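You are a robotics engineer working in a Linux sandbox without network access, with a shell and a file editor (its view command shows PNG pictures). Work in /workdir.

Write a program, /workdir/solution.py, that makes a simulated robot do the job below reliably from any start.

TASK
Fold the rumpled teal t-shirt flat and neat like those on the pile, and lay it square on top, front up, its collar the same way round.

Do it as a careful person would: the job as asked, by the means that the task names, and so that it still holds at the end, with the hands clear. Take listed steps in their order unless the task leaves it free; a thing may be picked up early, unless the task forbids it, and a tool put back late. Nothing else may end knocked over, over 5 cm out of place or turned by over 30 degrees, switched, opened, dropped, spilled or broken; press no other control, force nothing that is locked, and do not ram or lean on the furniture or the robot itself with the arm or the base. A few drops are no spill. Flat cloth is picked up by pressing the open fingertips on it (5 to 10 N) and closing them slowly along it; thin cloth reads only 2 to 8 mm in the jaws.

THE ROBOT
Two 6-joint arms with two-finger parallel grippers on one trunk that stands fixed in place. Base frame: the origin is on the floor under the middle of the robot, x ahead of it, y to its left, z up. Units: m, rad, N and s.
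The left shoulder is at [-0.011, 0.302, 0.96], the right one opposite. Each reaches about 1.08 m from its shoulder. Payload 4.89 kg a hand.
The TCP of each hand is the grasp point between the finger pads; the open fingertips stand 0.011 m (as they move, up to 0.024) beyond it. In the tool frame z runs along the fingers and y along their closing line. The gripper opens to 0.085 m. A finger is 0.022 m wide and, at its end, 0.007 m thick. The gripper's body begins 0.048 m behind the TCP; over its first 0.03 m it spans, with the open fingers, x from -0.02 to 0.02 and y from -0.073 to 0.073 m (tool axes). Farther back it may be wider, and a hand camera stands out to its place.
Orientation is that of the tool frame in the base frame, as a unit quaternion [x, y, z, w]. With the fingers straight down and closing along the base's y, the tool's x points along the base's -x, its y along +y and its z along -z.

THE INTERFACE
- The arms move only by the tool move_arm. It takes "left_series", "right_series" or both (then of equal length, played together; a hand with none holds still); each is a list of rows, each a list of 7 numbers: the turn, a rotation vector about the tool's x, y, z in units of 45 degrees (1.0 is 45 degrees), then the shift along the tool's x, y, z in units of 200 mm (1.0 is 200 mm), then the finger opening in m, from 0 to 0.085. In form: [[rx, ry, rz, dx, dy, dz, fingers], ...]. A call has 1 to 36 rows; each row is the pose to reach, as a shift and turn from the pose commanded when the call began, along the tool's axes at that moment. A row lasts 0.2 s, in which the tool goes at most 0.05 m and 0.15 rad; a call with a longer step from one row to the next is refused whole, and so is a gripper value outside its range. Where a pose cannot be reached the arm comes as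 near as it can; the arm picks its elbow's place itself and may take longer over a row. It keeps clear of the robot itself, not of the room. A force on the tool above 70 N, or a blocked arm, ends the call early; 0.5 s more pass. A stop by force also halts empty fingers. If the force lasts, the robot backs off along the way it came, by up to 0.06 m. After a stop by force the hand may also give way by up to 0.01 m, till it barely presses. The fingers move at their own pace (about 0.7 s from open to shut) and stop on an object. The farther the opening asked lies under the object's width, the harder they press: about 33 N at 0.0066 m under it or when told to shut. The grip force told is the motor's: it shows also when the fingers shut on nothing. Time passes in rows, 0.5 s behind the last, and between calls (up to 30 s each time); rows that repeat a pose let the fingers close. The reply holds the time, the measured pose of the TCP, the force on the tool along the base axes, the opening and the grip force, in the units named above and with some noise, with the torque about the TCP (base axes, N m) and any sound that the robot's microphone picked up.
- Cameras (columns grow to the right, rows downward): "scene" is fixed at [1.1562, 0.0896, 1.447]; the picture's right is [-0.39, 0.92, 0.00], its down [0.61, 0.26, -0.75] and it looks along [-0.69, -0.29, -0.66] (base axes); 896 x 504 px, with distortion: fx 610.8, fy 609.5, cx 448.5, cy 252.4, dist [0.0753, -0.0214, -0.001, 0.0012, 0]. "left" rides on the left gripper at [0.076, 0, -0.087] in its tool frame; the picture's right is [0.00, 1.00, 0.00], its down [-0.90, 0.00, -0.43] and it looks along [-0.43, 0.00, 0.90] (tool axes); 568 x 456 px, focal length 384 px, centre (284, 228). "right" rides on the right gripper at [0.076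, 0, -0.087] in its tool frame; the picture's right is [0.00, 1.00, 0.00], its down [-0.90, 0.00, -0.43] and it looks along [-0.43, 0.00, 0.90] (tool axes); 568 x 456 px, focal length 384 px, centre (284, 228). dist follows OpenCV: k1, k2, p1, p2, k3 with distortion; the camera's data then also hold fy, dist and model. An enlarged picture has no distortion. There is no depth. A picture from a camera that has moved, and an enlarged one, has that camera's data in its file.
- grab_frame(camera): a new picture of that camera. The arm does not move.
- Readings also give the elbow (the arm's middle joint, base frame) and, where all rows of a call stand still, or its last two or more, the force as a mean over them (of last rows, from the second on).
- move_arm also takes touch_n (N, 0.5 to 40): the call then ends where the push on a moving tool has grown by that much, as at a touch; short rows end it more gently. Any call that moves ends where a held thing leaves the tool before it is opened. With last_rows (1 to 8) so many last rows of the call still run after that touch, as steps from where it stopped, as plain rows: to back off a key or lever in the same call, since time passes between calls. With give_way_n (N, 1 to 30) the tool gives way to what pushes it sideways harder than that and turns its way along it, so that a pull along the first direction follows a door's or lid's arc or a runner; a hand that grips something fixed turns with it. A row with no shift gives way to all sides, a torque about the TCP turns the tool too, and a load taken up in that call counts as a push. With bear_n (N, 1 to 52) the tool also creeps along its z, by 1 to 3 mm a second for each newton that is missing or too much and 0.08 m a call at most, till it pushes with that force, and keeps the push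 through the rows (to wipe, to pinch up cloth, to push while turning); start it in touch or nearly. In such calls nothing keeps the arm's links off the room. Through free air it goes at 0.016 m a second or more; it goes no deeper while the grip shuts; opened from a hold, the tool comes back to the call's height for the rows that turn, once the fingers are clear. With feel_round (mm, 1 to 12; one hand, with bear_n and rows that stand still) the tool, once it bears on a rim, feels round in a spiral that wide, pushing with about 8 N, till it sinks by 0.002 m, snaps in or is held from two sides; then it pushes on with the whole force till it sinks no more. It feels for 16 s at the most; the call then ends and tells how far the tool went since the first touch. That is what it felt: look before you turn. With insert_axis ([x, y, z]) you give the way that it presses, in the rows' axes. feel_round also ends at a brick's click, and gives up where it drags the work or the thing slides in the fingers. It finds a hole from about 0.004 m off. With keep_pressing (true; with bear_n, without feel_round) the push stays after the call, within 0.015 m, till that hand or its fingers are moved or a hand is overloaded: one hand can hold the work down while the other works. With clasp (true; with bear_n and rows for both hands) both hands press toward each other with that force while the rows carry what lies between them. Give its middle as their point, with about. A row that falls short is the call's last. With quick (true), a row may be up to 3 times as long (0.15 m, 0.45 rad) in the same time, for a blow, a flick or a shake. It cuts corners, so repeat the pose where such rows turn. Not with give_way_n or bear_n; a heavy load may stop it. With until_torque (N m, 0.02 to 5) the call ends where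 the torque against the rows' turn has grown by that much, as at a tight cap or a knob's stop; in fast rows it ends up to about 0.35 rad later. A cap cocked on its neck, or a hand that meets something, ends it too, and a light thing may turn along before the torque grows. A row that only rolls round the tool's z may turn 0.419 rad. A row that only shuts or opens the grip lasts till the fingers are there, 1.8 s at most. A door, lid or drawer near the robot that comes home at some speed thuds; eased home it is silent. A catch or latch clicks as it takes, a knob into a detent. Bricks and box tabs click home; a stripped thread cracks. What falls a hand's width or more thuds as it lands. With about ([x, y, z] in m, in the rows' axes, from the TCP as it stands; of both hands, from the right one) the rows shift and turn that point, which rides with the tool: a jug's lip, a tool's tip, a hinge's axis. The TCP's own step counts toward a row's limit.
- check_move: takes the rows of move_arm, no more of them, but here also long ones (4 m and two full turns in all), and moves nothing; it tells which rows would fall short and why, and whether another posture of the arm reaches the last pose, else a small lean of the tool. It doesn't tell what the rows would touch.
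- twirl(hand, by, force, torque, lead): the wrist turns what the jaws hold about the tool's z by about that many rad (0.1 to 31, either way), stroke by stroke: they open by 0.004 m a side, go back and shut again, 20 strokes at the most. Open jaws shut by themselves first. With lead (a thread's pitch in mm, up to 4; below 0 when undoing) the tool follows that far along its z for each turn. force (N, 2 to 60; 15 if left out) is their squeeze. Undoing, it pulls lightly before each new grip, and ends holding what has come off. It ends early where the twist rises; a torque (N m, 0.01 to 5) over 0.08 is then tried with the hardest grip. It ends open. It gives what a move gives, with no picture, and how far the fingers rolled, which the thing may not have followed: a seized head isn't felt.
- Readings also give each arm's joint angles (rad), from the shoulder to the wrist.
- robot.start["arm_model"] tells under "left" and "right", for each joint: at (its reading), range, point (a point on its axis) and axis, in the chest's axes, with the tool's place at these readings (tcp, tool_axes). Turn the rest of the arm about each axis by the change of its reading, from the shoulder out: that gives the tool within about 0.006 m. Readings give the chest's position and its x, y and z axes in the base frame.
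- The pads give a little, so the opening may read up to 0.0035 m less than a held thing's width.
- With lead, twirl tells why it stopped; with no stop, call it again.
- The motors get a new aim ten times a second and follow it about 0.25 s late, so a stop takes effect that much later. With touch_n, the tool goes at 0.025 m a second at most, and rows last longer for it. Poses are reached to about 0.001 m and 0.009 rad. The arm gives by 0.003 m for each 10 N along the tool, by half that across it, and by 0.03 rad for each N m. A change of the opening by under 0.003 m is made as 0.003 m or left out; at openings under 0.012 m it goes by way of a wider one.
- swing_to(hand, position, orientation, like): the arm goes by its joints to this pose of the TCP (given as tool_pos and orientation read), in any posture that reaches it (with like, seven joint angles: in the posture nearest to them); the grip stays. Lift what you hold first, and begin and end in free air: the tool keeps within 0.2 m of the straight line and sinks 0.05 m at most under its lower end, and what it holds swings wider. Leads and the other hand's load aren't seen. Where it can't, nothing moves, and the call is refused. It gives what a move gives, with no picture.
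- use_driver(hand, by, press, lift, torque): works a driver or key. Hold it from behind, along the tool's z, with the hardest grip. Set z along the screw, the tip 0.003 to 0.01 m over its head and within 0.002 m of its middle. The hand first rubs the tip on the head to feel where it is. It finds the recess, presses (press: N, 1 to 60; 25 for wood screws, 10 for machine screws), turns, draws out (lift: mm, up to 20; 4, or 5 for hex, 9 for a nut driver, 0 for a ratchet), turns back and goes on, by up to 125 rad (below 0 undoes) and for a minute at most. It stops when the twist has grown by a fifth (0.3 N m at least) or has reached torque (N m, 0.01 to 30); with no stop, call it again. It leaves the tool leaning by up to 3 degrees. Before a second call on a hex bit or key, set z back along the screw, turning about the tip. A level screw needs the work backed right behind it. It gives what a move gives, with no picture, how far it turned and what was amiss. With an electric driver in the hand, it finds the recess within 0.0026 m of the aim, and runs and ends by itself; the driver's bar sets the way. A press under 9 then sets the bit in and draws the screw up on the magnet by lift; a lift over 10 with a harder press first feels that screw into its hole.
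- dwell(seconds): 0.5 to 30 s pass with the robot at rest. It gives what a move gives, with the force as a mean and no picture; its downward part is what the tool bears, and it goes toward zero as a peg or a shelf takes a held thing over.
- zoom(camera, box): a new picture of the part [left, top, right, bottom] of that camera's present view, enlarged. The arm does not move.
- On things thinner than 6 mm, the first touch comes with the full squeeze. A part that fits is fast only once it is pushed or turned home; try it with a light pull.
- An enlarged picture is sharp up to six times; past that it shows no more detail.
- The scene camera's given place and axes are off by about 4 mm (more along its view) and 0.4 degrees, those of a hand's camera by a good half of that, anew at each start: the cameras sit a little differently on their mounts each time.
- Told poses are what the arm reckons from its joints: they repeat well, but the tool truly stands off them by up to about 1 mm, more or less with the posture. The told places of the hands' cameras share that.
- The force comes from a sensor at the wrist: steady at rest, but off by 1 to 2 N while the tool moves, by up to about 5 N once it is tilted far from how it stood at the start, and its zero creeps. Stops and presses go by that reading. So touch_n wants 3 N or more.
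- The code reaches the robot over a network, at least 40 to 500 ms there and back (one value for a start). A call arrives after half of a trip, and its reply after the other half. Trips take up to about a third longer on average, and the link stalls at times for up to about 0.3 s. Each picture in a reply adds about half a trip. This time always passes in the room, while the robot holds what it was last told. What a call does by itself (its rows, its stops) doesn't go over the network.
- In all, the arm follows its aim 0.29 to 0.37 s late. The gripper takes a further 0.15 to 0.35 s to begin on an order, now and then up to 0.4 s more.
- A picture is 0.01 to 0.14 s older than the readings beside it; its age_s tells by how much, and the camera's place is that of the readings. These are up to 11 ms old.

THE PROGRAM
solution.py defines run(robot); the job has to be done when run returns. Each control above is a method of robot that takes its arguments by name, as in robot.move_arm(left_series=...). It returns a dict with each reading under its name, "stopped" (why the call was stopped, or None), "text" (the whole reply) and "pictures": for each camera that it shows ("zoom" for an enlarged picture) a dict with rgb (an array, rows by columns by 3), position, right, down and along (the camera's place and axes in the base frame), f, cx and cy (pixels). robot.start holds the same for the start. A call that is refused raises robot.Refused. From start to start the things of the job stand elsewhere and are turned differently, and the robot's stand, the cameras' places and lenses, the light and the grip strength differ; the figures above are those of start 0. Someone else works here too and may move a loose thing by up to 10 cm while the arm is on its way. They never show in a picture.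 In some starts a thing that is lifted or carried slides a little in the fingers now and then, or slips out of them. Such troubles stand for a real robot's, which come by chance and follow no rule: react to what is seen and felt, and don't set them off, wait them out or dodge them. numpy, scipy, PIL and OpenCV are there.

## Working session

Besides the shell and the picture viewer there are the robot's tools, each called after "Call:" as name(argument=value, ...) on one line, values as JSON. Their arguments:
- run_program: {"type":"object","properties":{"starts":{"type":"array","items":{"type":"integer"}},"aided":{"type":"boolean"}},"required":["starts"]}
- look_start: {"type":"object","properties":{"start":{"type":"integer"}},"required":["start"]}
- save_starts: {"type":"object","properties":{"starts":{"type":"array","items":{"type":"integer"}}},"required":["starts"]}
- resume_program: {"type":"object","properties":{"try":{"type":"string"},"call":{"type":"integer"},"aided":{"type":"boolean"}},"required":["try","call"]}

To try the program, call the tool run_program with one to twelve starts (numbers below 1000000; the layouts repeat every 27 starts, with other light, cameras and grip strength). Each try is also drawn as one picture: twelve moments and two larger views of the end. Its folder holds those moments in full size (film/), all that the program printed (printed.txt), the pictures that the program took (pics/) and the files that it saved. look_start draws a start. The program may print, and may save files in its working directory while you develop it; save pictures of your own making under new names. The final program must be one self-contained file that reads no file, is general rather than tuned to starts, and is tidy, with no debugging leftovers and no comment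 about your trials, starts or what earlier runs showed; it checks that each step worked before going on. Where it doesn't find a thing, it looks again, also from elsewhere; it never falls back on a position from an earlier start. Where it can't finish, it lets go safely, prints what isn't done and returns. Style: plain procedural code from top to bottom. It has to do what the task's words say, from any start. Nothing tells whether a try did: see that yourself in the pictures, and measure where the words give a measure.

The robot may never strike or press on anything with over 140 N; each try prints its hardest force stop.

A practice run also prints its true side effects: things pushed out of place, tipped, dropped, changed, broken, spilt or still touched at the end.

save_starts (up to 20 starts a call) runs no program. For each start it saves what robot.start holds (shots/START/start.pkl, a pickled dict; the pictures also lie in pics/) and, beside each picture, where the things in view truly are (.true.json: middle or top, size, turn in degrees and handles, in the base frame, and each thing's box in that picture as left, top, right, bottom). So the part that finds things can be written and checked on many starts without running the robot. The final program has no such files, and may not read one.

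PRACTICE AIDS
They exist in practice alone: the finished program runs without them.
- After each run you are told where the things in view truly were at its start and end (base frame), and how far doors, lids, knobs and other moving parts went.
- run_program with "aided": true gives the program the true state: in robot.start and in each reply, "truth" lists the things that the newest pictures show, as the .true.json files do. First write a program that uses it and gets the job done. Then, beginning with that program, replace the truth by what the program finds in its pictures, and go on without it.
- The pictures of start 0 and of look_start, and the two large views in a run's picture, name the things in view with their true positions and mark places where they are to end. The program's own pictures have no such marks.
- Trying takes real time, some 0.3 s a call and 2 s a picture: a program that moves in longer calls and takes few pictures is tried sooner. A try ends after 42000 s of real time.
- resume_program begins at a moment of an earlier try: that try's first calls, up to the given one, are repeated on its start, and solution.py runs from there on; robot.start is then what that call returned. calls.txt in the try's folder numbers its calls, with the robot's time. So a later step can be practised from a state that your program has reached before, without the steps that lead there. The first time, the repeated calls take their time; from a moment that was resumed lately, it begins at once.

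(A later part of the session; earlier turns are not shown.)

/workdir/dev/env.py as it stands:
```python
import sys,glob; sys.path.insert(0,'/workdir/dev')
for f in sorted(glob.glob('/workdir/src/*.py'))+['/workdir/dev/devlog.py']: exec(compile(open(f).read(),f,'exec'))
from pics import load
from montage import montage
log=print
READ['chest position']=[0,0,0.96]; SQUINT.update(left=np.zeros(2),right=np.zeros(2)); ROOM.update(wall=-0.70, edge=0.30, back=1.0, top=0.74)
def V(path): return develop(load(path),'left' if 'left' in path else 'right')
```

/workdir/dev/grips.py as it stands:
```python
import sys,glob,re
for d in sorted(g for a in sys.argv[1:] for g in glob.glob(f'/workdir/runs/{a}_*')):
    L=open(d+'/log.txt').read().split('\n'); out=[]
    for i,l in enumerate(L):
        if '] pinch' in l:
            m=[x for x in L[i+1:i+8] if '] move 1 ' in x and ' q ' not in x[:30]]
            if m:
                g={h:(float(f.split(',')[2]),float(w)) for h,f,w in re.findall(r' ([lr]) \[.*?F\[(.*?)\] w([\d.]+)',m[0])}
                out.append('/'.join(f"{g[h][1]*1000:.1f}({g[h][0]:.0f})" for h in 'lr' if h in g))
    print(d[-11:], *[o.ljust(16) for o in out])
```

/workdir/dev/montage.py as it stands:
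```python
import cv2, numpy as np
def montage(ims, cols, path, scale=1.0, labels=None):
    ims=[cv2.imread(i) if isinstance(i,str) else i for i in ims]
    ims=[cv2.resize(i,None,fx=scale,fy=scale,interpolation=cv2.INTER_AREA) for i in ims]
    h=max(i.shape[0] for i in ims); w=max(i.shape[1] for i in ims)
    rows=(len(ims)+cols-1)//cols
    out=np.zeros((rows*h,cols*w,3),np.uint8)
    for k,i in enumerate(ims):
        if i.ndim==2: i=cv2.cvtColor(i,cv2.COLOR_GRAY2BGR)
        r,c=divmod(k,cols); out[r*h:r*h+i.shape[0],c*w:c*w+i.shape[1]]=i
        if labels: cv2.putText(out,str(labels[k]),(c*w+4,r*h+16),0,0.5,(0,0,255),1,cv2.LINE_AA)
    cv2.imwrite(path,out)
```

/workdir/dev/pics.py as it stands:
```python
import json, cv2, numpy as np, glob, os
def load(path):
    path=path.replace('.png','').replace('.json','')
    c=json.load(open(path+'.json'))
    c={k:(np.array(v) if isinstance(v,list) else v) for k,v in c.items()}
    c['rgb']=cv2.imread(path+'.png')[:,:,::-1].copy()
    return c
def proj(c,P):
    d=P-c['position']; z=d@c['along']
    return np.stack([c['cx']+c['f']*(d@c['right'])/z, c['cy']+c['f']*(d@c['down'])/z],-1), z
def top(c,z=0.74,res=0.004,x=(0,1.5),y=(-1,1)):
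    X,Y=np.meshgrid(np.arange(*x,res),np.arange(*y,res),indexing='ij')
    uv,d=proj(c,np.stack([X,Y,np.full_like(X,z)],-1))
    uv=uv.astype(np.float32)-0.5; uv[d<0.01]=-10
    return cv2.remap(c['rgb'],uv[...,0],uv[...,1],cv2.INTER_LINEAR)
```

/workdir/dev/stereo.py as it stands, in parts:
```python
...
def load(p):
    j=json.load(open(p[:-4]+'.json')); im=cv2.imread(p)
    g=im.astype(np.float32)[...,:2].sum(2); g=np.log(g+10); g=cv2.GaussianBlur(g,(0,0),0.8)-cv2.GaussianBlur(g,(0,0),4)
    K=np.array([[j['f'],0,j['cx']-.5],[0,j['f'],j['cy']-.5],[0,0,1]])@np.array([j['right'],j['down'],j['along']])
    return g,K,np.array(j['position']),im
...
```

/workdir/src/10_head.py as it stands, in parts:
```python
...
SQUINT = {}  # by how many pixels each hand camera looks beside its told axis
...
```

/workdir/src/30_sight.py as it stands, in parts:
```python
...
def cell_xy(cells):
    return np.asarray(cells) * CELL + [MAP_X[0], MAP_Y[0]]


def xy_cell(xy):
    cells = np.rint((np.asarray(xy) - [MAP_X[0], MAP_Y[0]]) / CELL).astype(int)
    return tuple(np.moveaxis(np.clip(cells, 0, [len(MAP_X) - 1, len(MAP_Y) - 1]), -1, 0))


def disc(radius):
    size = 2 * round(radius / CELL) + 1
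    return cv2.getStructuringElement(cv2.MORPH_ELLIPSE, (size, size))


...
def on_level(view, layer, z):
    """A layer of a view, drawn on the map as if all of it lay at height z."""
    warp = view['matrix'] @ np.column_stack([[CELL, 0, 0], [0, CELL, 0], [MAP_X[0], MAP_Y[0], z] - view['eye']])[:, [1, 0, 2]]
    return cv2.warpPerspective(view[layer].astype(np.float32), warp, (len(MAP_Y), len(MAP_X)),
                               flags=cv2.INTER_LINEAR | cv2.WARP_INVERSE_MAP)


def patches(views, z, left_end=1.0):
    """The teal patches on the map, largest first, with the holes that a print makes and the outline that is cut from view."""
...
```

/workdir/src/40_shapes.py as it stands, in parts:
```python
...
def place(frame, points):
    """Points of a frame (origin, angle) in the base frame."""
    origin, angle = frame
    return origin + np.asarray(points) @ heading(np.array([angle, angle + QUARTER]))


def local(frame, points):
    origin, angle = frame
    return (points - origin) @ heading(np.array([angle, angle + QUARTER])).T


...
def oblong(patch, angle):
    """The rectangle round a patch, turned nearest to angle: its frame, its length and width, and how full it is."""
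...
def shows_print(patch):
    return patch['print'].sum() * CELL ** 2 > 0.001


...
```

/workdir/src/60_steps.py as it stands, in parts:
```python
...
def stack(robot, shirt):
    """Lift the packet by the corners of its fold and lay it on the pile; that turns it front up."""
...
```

View /workdir/view/a.png

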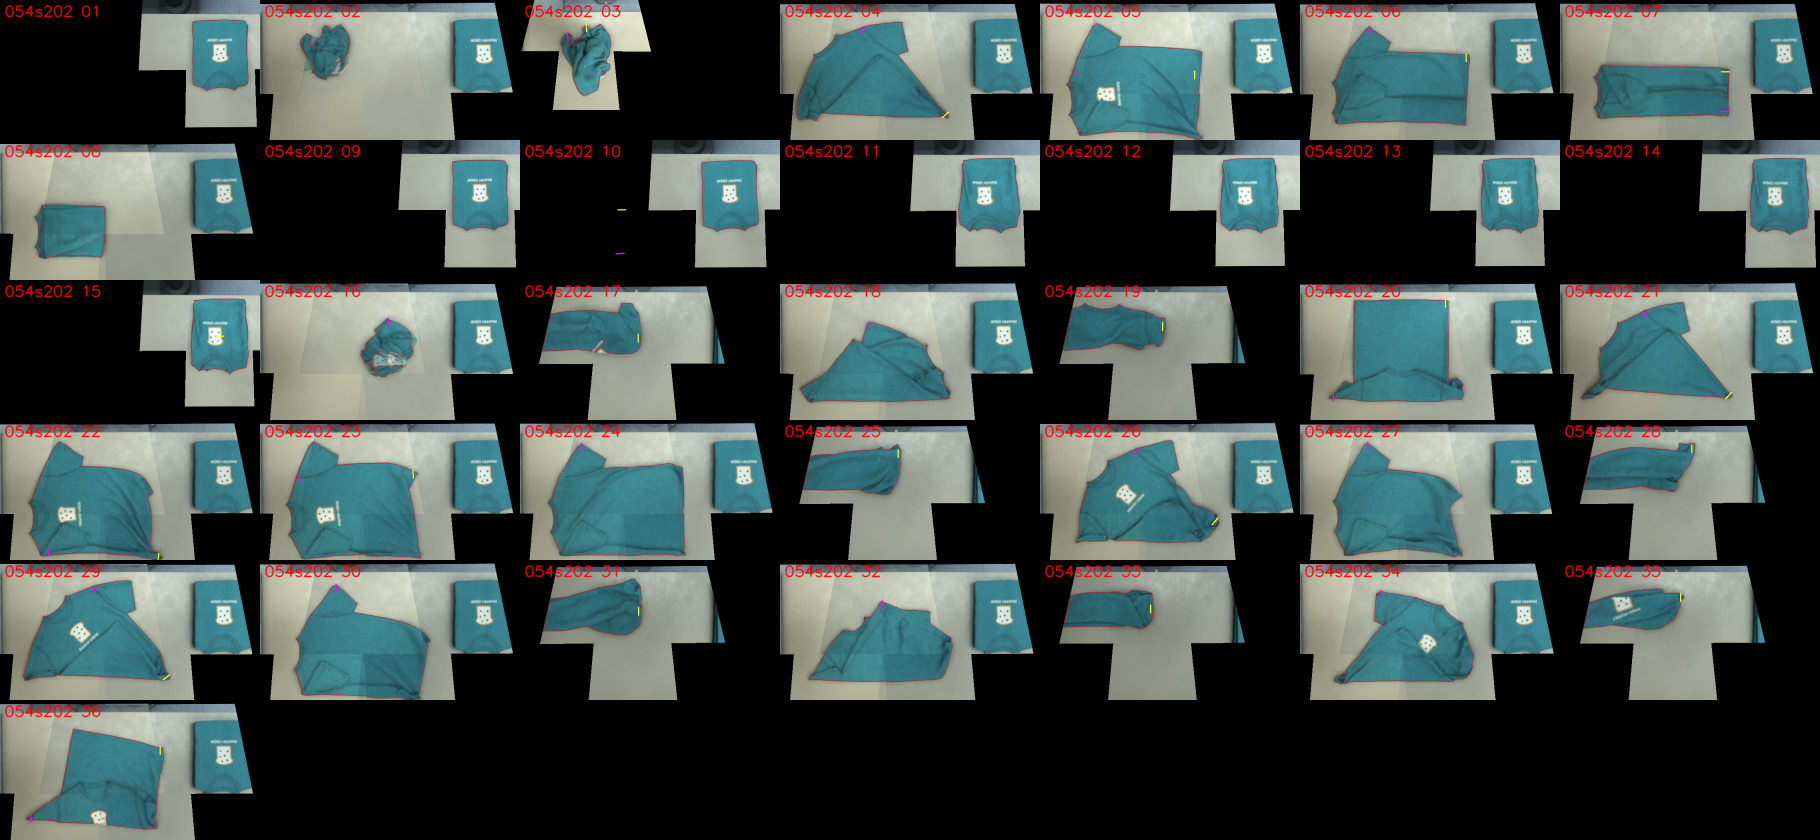

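```bash
cd /workdir && python3 dev/grips.py 054 | cut -c1-250; python3 dev/grips.py 045 | cut -c1-250; python3 - <<'E'
import sys,glob; sys.path.insert(0,'dev')
from montage import *
import os,json
fs=[f for f in sorted(glob.glob('runs/054_start202/pics/*left.png')) if abs(json.load(open(f[:-4]+'.json'))['position'][2]-1.42)<0.012]
sel=[fs[k] for k in (8,9,10,11,12,14,16,15)]
montage([cv2.imread(f)[0:330,0:440] for f in sel],4,'view/a.png',1,[os.path.basename(f) for f in sel])
E
```

```text
54_start201 2.3(11)/2.3(11)  3.6(4)/4.4(10)   4.4(9)/4.0(11)   3.2(8)/4.4(9)    2.7(10)/6.1(9)   50.0(-0)         9.2(15)/6.7(11)  8.8(9)           4.4(10)          3.6(9)           3.6(4)           6.3(9)           6.3(8)/4.0(6)    5.7(6)/4.0(8)    
54_start202 4.3(9)/0.0(10)   50.3(0)          3.9(6)/4.3(12)   3.9(8)/3.9(11)   4.3(7)/5.1(9)    5.5(8)/8.2(6)    7.0(14)/6.2(9)   15.2(7)          2.7(9)           5.1(8)           3.5(7)           5.9(10)          3.9(9)/4.3(7)    4.7(5)/3.9(7)    
54_start203 2.4(7)/2.0(8)    2.7(4)/4.4(8)    9.6(9)/6.0(10)   2.7(6)/3.2(6)    3.6(8)/3.6(9)    10.8(12)/7.6(10) 4.8(7)           4.0(10)          3.2(8)           3.2(8)           3.6(9)           5.2(10)/4.4(6)   3.6(4)/5.2(8)    4.0(7)/4.8(10)   
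54_start204 4.0(7)/5.6(12)   4.0(6)/5.0(8)    5.3(9)/5.3(10)   3.6(8)/3.3(9)    3.6(7)/6.9(6)    7.9(13)/7.3(7)   8.9(11)          5.3(10)          5.3(7)           5.3(8)           6.9(10)          3.6(8)/5.0(7)    4.0(8)/5.0(8)    3.6(6)/3.6(8)    
54_start205 2.3(7)/1.5(10)   4.2(9)/4.2(6)    4.2(9)/4.2(10)   3.0(9)/4.6(8)    5.3(8)/6.5(8)    8.4(13)/6.5(12)  22.0(9)          6.5(10)          4.6(7)           3.0(8)           6.5(8)           3.4(8)/4.6(4)    2.7(10)/3.0(6)   3.4(9)/3.4(10)   
54_start206 2.5(8)/1.1(11)   50.0(0)          3.6(6)/5.8(6)    4.7(8)/3.6(11)   3.6(8)/3.2(9)    2.9(8)/4.0(7)    50.0(0)          7.2(13)/6.8(13)  6.1(7)           3.6(7)           4.7(7)           3.2(8)           4.3(9)           4.0(7)/5.0(9)    
54_start207 2.7(8)/3.1(10)   3.1(7)/3.7(9)    4.4(7)/6.1(11)   3.1(8)/4.4(9)    8.2(9)/7.1(8)    8.2(12)/8.8(11)  8.2(8)           3.7(9)           4.4(6)           3.1(7)           6.8(7)           4.4(7)/4.4(6)    4.8(5)/4.1(8)    3.7(8)/3.7(9)    
54_start208 1.9(6)/3.5(10)   3.5(7)/4.5(7)    4.0(9)/3.5(6)    4.5(6)/3.5(7)    3.2(8)/6.7(6)    7.7(12)/8.3(9)   6.4(10)          4.5(9)           2.9(5)           3.5(7)           5.1(7)           3.5(9)/4.5(6)    3.2(7)           3.5(10)          
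54_start210 2.8(7)/0.8(7)    50.4(0)          3.6(5)/3.2(6)    3.2(7)/4.4(6)    3.2(6)/3.2(6)    6.8(6)/4.4(6)    7.2(12)/6.8(10)  14.4(8)          6.8(11)          3.6(8)           3.2(6)           5.6(11)          4.8(6)/4.0(5)    3.6(5)/4.0(6)    
54_start211 3.1(7)/2.7(9)    3.7(7)/4.8(7)    3.7(6)/4.4(9)    3.7(7)/3.1(7)    4.4(7)/3.7(6)    8.5(12)/7.1(11)  7.5(9)           5.1(11)          4.1(8)           2.7(7)           3.7(6)           3.7(7)/4.1(6)    4.1(7)/4.4(8)    3.1(6)/3.7(8)    
54_start213 2.5(8)/4.8(16)   3.6(6)/4.8(10)   4.8(11)/5.3(14)  4.5(7)/3.9(2)    2.8(9)/6.4(8)    50.1(-0)         6.7(15)/5.6(10)  5.9(9)           4.5(11)          4.5(9)           3.1(9)           6.7(10)          3.6(9)/4.5(7)    3.9(7)/4.8(8)    
54_start214 2.5(7)/0.0(10)   49.6(1)          3.1(5)/3.9(7)    5.6(8)/5.3(10)   3.6(8)/3.6(8)    3.1(8)/4.5(6)    8.1(13)/8.1(10)  5.9(7)           7.6(11)          4.5(8)           4.8(12)          7.6(13)          3.6(8)/4.8(6)    4.5(9)/3.9(7)    
45_start147 2.0(9)/2.0(13)   3.2(4)/4.0(7)    4.0(9)/8.1(6)    3.2(9)/7.2(9)    4.4(10)/6.8(7)   7.5(12)/7.2(11) 
45_start148 2.5(7)/1.9(10)   4.0(5)/4.7(9)    4.0(10)/4.0(11)  2.8(9)/3.7(10)   3.7(9)/5.9(8)    8.1(11)/6.5(11) 
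45_start149 3.6(8)/0.0(8)    50.4(0)          4.3(5)/4.3(10)   26.0(9)/4.3(7)   3.6(7)/3.6(8)    3.6(8)/4.3(6)    7.6(11)/6.0(11) 
45_start150 4.0(7)/1.6(8)    4.3(8)/3.6(8)    4.0(8)/5.6(9)    4.0(8)/3.6(9)    4.0(10)/4.3(9)   7.9(13)/7.2(11) 
45_start151 2.7(8)/0.0(11)   49.5(1)          2.4(3)/3.6(7)    3.9(9)/3.9(9)    2.7(8)/3.9(9)    3.3(8)/4.5(9)    7.5(13)/7.2(10) 
45_start152 2.9(7)/1.4(11)   24.8(11)         6.1(10)          4.0(8)           4.0(6)/4.0(8)    22.7(9)/6.1(6)   3.2(10)/4.3(8)   3.2(9)/7.2(7)    8.6(13)/7.9(11) 
45_start153 1.9(7)/5.1(12)   3.5(6)/3.5(9)    4.5(8)/12.2(8)   3.5(6)/3.8(11)   2.9(7)/3.8(8)    50.6(0)          8.3(12)/5.8(12) 
45_start154 2.0(7)/2.8(14)   3.6(6)/4.8(9)    4.8(10)/4.0(8)   3.2(9)/3.6(11)   4.0(8)/4.8(7)    7.2(11)/7.6(12) 
45_start155 3.2(7)/1.6(10)   4.8(5)/4.0(26)   4.4(8)/12.0(8)   4.0(8)/3.2(9)    3.2(7)/5.2(9)    6.4(12)/6.4(11)  5.2(7)           4.8(11)          4.4(10)          2.8(8)           3.2(6)           4.0(10)/3.2(9)   4.0(3)/3.6(12)   4.0(10)/4.0(9)   
45_start156 2.4(8)/3.5(13)   3.5(6)/4.3(7)    4.3(7)/5.1(9)    4.9(6)/3.2(7)    4.9(8)/4.9(6)    8.1(14)/4.9(9)  
45_start157 2.1(7)/2.5(8)    3.6(5)/4.0(9)    4.7(7)/4.4(9)    3.6(7)/2.9(7)    3.6(7)/4.0(6)    8.0(11)/7.2(9)  
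45_start159 2.4(5)/5.9(12)   3.2(4)/5.1(10)   4.3(8)/4.9(14)   3.5(7)/5.7(12)   3.2(10)/3.2(8)   8.1(12)/7.3(11) 
```

View /workdir/view/a.png

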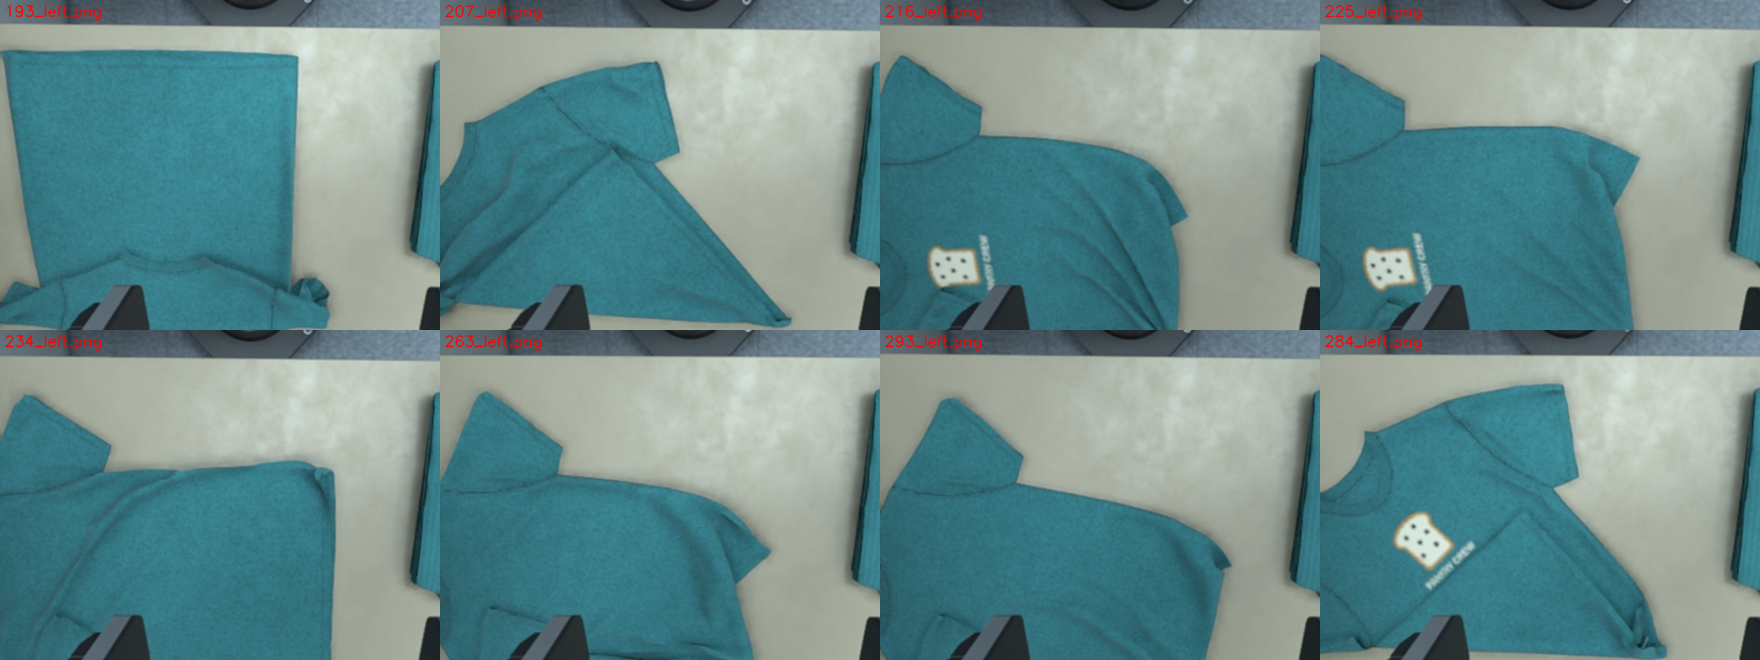

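```bash
cd /workdir && cat > dev/firsts.py <<'E'
# top view before the tucks (dev builds), rectified, with the true hem corners, sleeve ends and neck
exec(open('/workdir/dev/env.py').read())
import re
num=lambda s:[float(x) for x in re.findall(r'-?\d+\.?\d*(?:e-?\d+)?',s)]
ims=[];lab=[]
for d in sorted(glob.glob(f'/workdir/runs/{sys.argv[1]}_*')):
    L=[l.split(']',1)[1].strip() for l in open(d+'/log.txt')]
    i=[k for k,l in enumerate(L) if l.startswith('stacked')][0]; last=lambda key:num([l for l in L[:i] if l.startswith(key)][-1])
    t=np.array(num([l for l in L[i:] if l.startswith('truth')][0])[:15]).reshape(5,3); SQUINT['left']=np.array(last('squint')[:2])
    pile,top=last('pile ['),last('top shirt'); fr=(np.array(pile[:2])+top,pile[2])
    files=sorted(glob.glob(d+'/pics/*.png')); k=[k for k,f in enumerate(files) if 'right' in f and load(f)['along'][1]>0.6][0]
    f=[f for f in files[:k] if 'left' in f][-1]
    if norm(np.array(load(f)['position'][:2])-0)>0 and len(sys.argv)>2: f=[f for f in files[k:] if 'left' in f][0]
    v=V(f)
    g=np.stack(np.meshgrid(np.arange(0.2,-0.2,-0.001),np.arange(0.22,-0.22,-0.001)),-1)[...,::-1]
    W=np.concatenate([place(fr,g.reshape(-1,2)),np.full((g.size//2,1),0.79)],1)-v['eye']; u=W@v['matrix'].T; u=(u[:,:2]/u[:,2:]).reshape(g.shape).astype(np.float32)
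    im=cv2.remap(cv2.imread(f),u[...,0],u[...,1],cv2.INTER_CUBIC)
    q=local(fr,t[:,:2]); print(d[-12:],np.rint(q*1000).astype(int).tolist())
    for p,c in zip(q,[(0,0,255)]*2+[(0,255,255)]*2+[(255,0,255)]): cv2.circle(im,(int((0.2-p[1])*1000),int((0.22-p[0])*1000)),3,c,-1)
    ims.append(im); lab.append(d.split('/')[-1])
montage(ims,4,'/workdir/view/b.png',1,lab)
E
python3 dev/firsts.py 054
```

```text
054_start201 [[112, 98], [126, -75], [102, 44], [55, -31], [170, 2]]
054_start202 [[114, 105], [129, -101], [80, 21], [49, -23], [163, -25]]
054_start203 [[119, 68], [137, -51], [87, 48], [70, -40], [158, -4]]
054_start204 [[138, 109], [124, -74], [93, 36], [81, -39], [162, -13]]
054_start205 [[122, 91], [129, -69], [87, 50], [85, -28], [169, -4]]
054_start206 [[148, 112], [145, -73], [72, 47], [81, -24], [156, -8]]
054_start207 [[143, 94], [139, -76], [75, 9], [75, -1], [157, -35]]
054_start208 [[130, 72], [138, -49], [57, 74], [60, -52], [160, -8]]
054_start210 [[140, 79], [152, -93], [91, 17], [84, -23], [171, -38]]
054_start211 [[137, 106], [149, -81], [75, 28], [73, -4], [158, -30]]
054_start213 [[129, 97], [107, -47], [90, 53], [47, -73], [163, -23]]
054_start214 [[123, 66], [126, -40], [88, 51], [57, -41], [158, 9]]
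```

View /workdir/view/b.png

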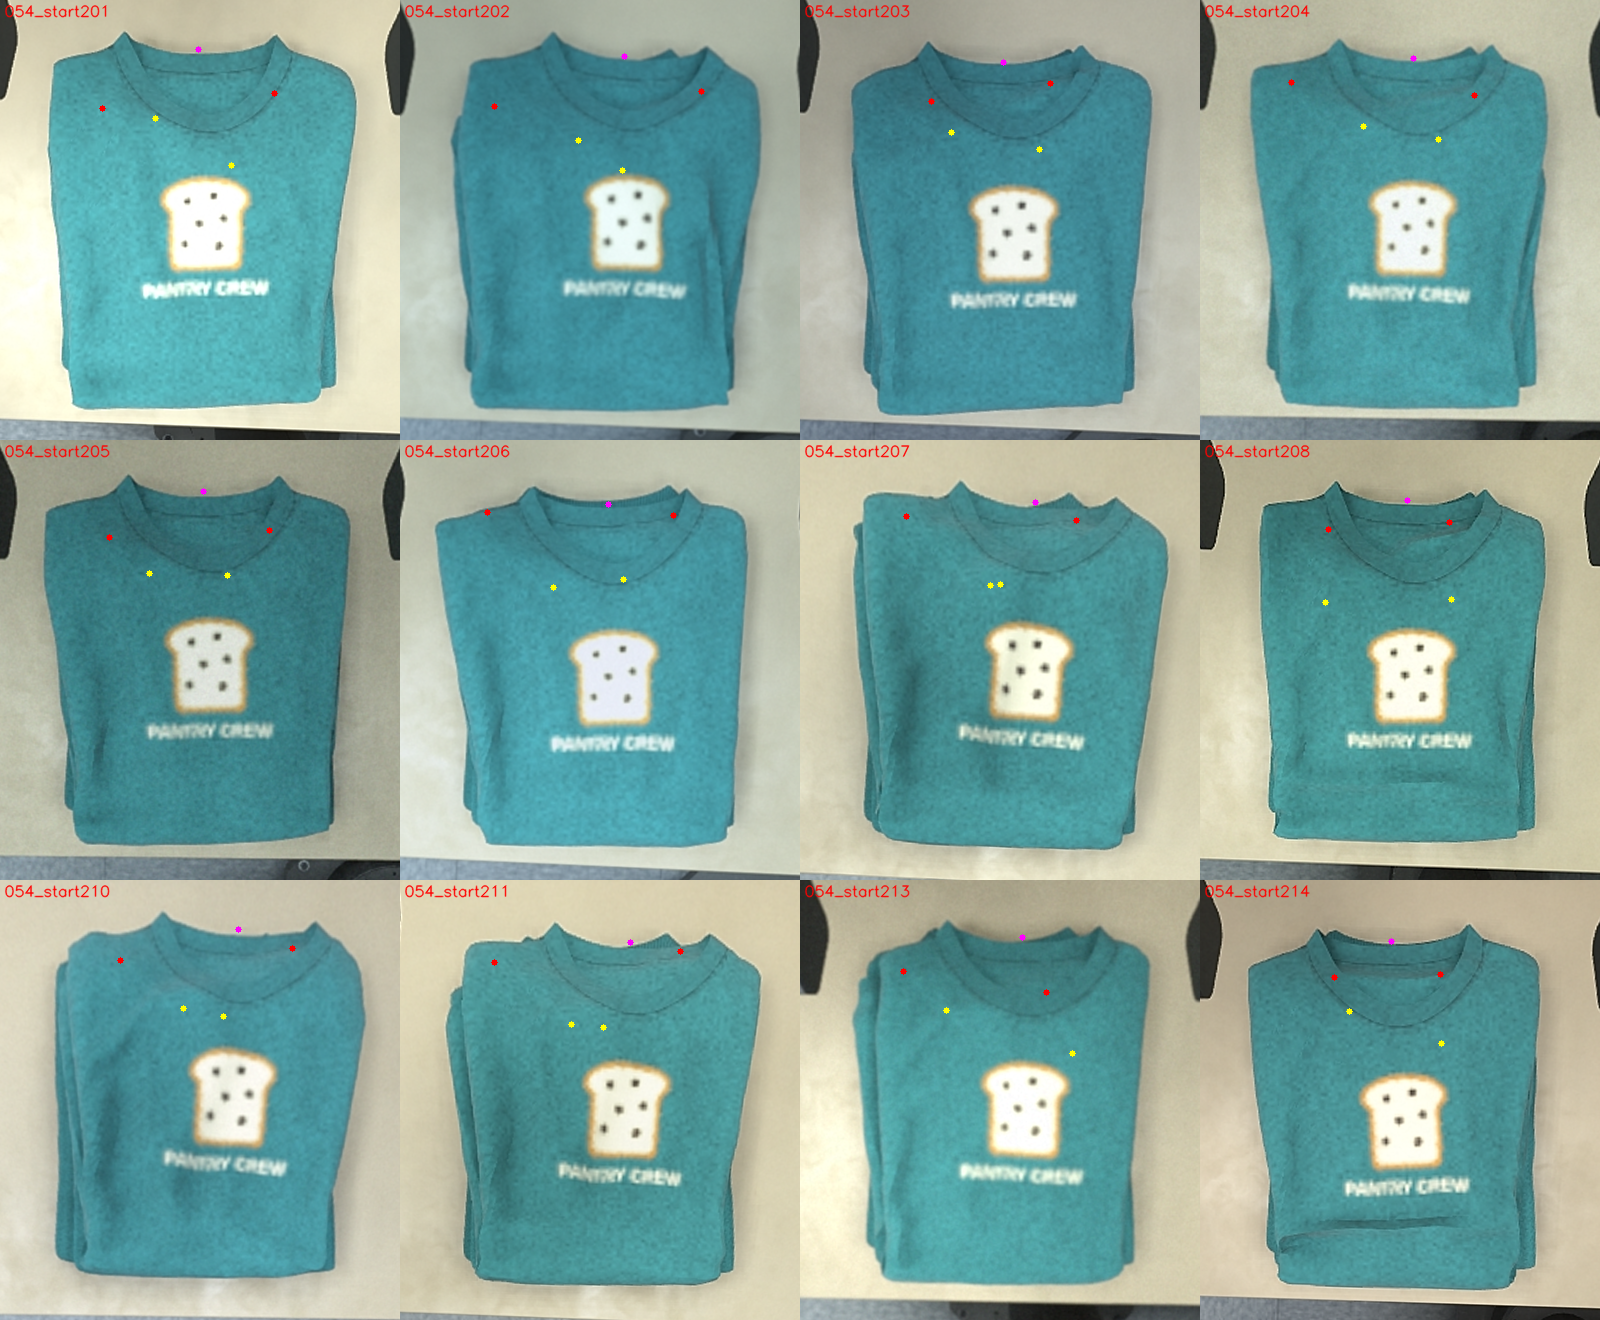

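```bash
cd /workdir && cat > dev/crease.py <<'E'
exec(open('/workdir/dev/env.py').read())
rows=[]
for pat in sys.argv[1:]:
  for d in sorted(glob.glob(f'/workdir/runs/{pat}_*')):
    L=[f for f in sorted(glob.glob(d+'/pics/*left.png')) if load(f)['along'][1]>-0.5 and abs(load(f)['position'][2]-1.32)<0.012 and abs(load(f)['right'][1])>0.9]
    for f in L[::-1]:
        v=V(f); P=[p for p in patches([v],0.789) if 0.07<p['area']<0.11 and p['cut']<0.02 and shows_print(p)]
        if P: break
    p=P[0]; fr=oblong(p,0)[0]
    shade=np.log(cv2.GaussianBlur(on_level(v,'rgb',0.789)[...,1],(0,0),1)+10)
    dark=cv2.morphologyEx(shade,cv2.MORPH_BLACKHAT,disc(0.008))
    cells=np.argwhere(cv2.erode((on_level(v,'teal',0.789)>0.9).astype(np.uint8)&p['cells'],disc(0.022))>0)
    cells=cells[local(fr,cell_xy(cells))[:,0]<0.06]
    x=dark[tuple(cells.T)]
    im=on_level(v,'rgb',0.789)[...,::-1].astype(np.uint8).copy(); im2=im.copy(); im2[tuple(cells[x>0.1].T)]=(0,0,255)
    r,c=xy_cell(fr[0]); rows.append((np.sort(x)[-50],(x>0.1).sum(),d[-12:],np.vstack([a[r-100:r+100,c-85:c+85] for a in (im,im2)])))
rows.sort(key=lambda r:-r[0])
print([(round(float(r[0]),3),int(r[1]),r[2]) for r in rows])
montage([r[3] for r in rows[:8]],8,'/workdir/view/b.png',1.4,[r[2] for r in rows[:8]])
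E
python3 dev/crease.py 042 045 052 053 054
```

```text
[(0.196, 256, '042_start142'), (0.19, 245, '054_start214'), (0.176, 201, '045_start156'), (0.149, 102, '054_start205'), (0.138, 101, '052_start168'), (0.123, 117, '053_start194'), (0.113, 89, '054_start202'), (0.112, 82, '053_start190'), (0.11, 64, '052_start172'), (0.108, 64, '054_start206'), (0.107, 63, '054_start208'), (0.106, 68, '045_start153'), (0.105, 57, '052_start161'), (0.101, 53, '045_start149'), (0.1, 51, '053_start198'), (0.1, 50, '052_start167'), (0.099, 45, '042_start140'), (0.098, 48, '045_start147'), (0.093, 23, '042_start138'), (0.092, 27, '042_start136'), (0.089, 17, '053_start197'), (0.088, 18, '052_start170'), (0.088, 10, '052_start163'), (0.087, 23, '054_start210'), (0.087, 14, '054_start204'), (0.086, 29, '054_start211'), (0.085, 32, '042_start146'), (0.085, 10, '054_start207'), (0.083, 2, '054_start213'), (0.081, 9, '042_start144'), (0.08, 9, '042_start137'), (0.08, 17, '045_start154'), (0.079, 3, '052_start169'), (0.077, 2, '054_start203'), (0.076, 9, '053_start191'), (0.076, 18, '053_start200'), (0.076, 10, '053_start196'), (0.075, 15, '053_start193'), (0.075, 15, '053_start189'), (0.074, 2, '042_start145'), (0.074, 5, '045_start159'), (0.072, 7, '052_start160'), (0.072, 0, '045_start150'), (0.07, 7, '042_start143'), (0.069, 0, '045_start155'), (0.069, 2, '054_start201'), (0.067, 1, '052_start162'), (0.067, 0, '045_start148'), (0.066, 5, '045_start157'), (0.066, 0, '052_start158'), (0.065, 5, '053_start195'), (0.064, 8, '052_start183'), (0.062, 2, '052_start164'), (0.061, 0, '042_start135'), (0.06, 4, '053_start199'), (0.056, 0, '042_start139'), (0.056, 0, '053_start192'), (0.053, 0, '042_start141'), (0.052, 0, '045_start152'), (0.05, 0, '045_start151')]
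```

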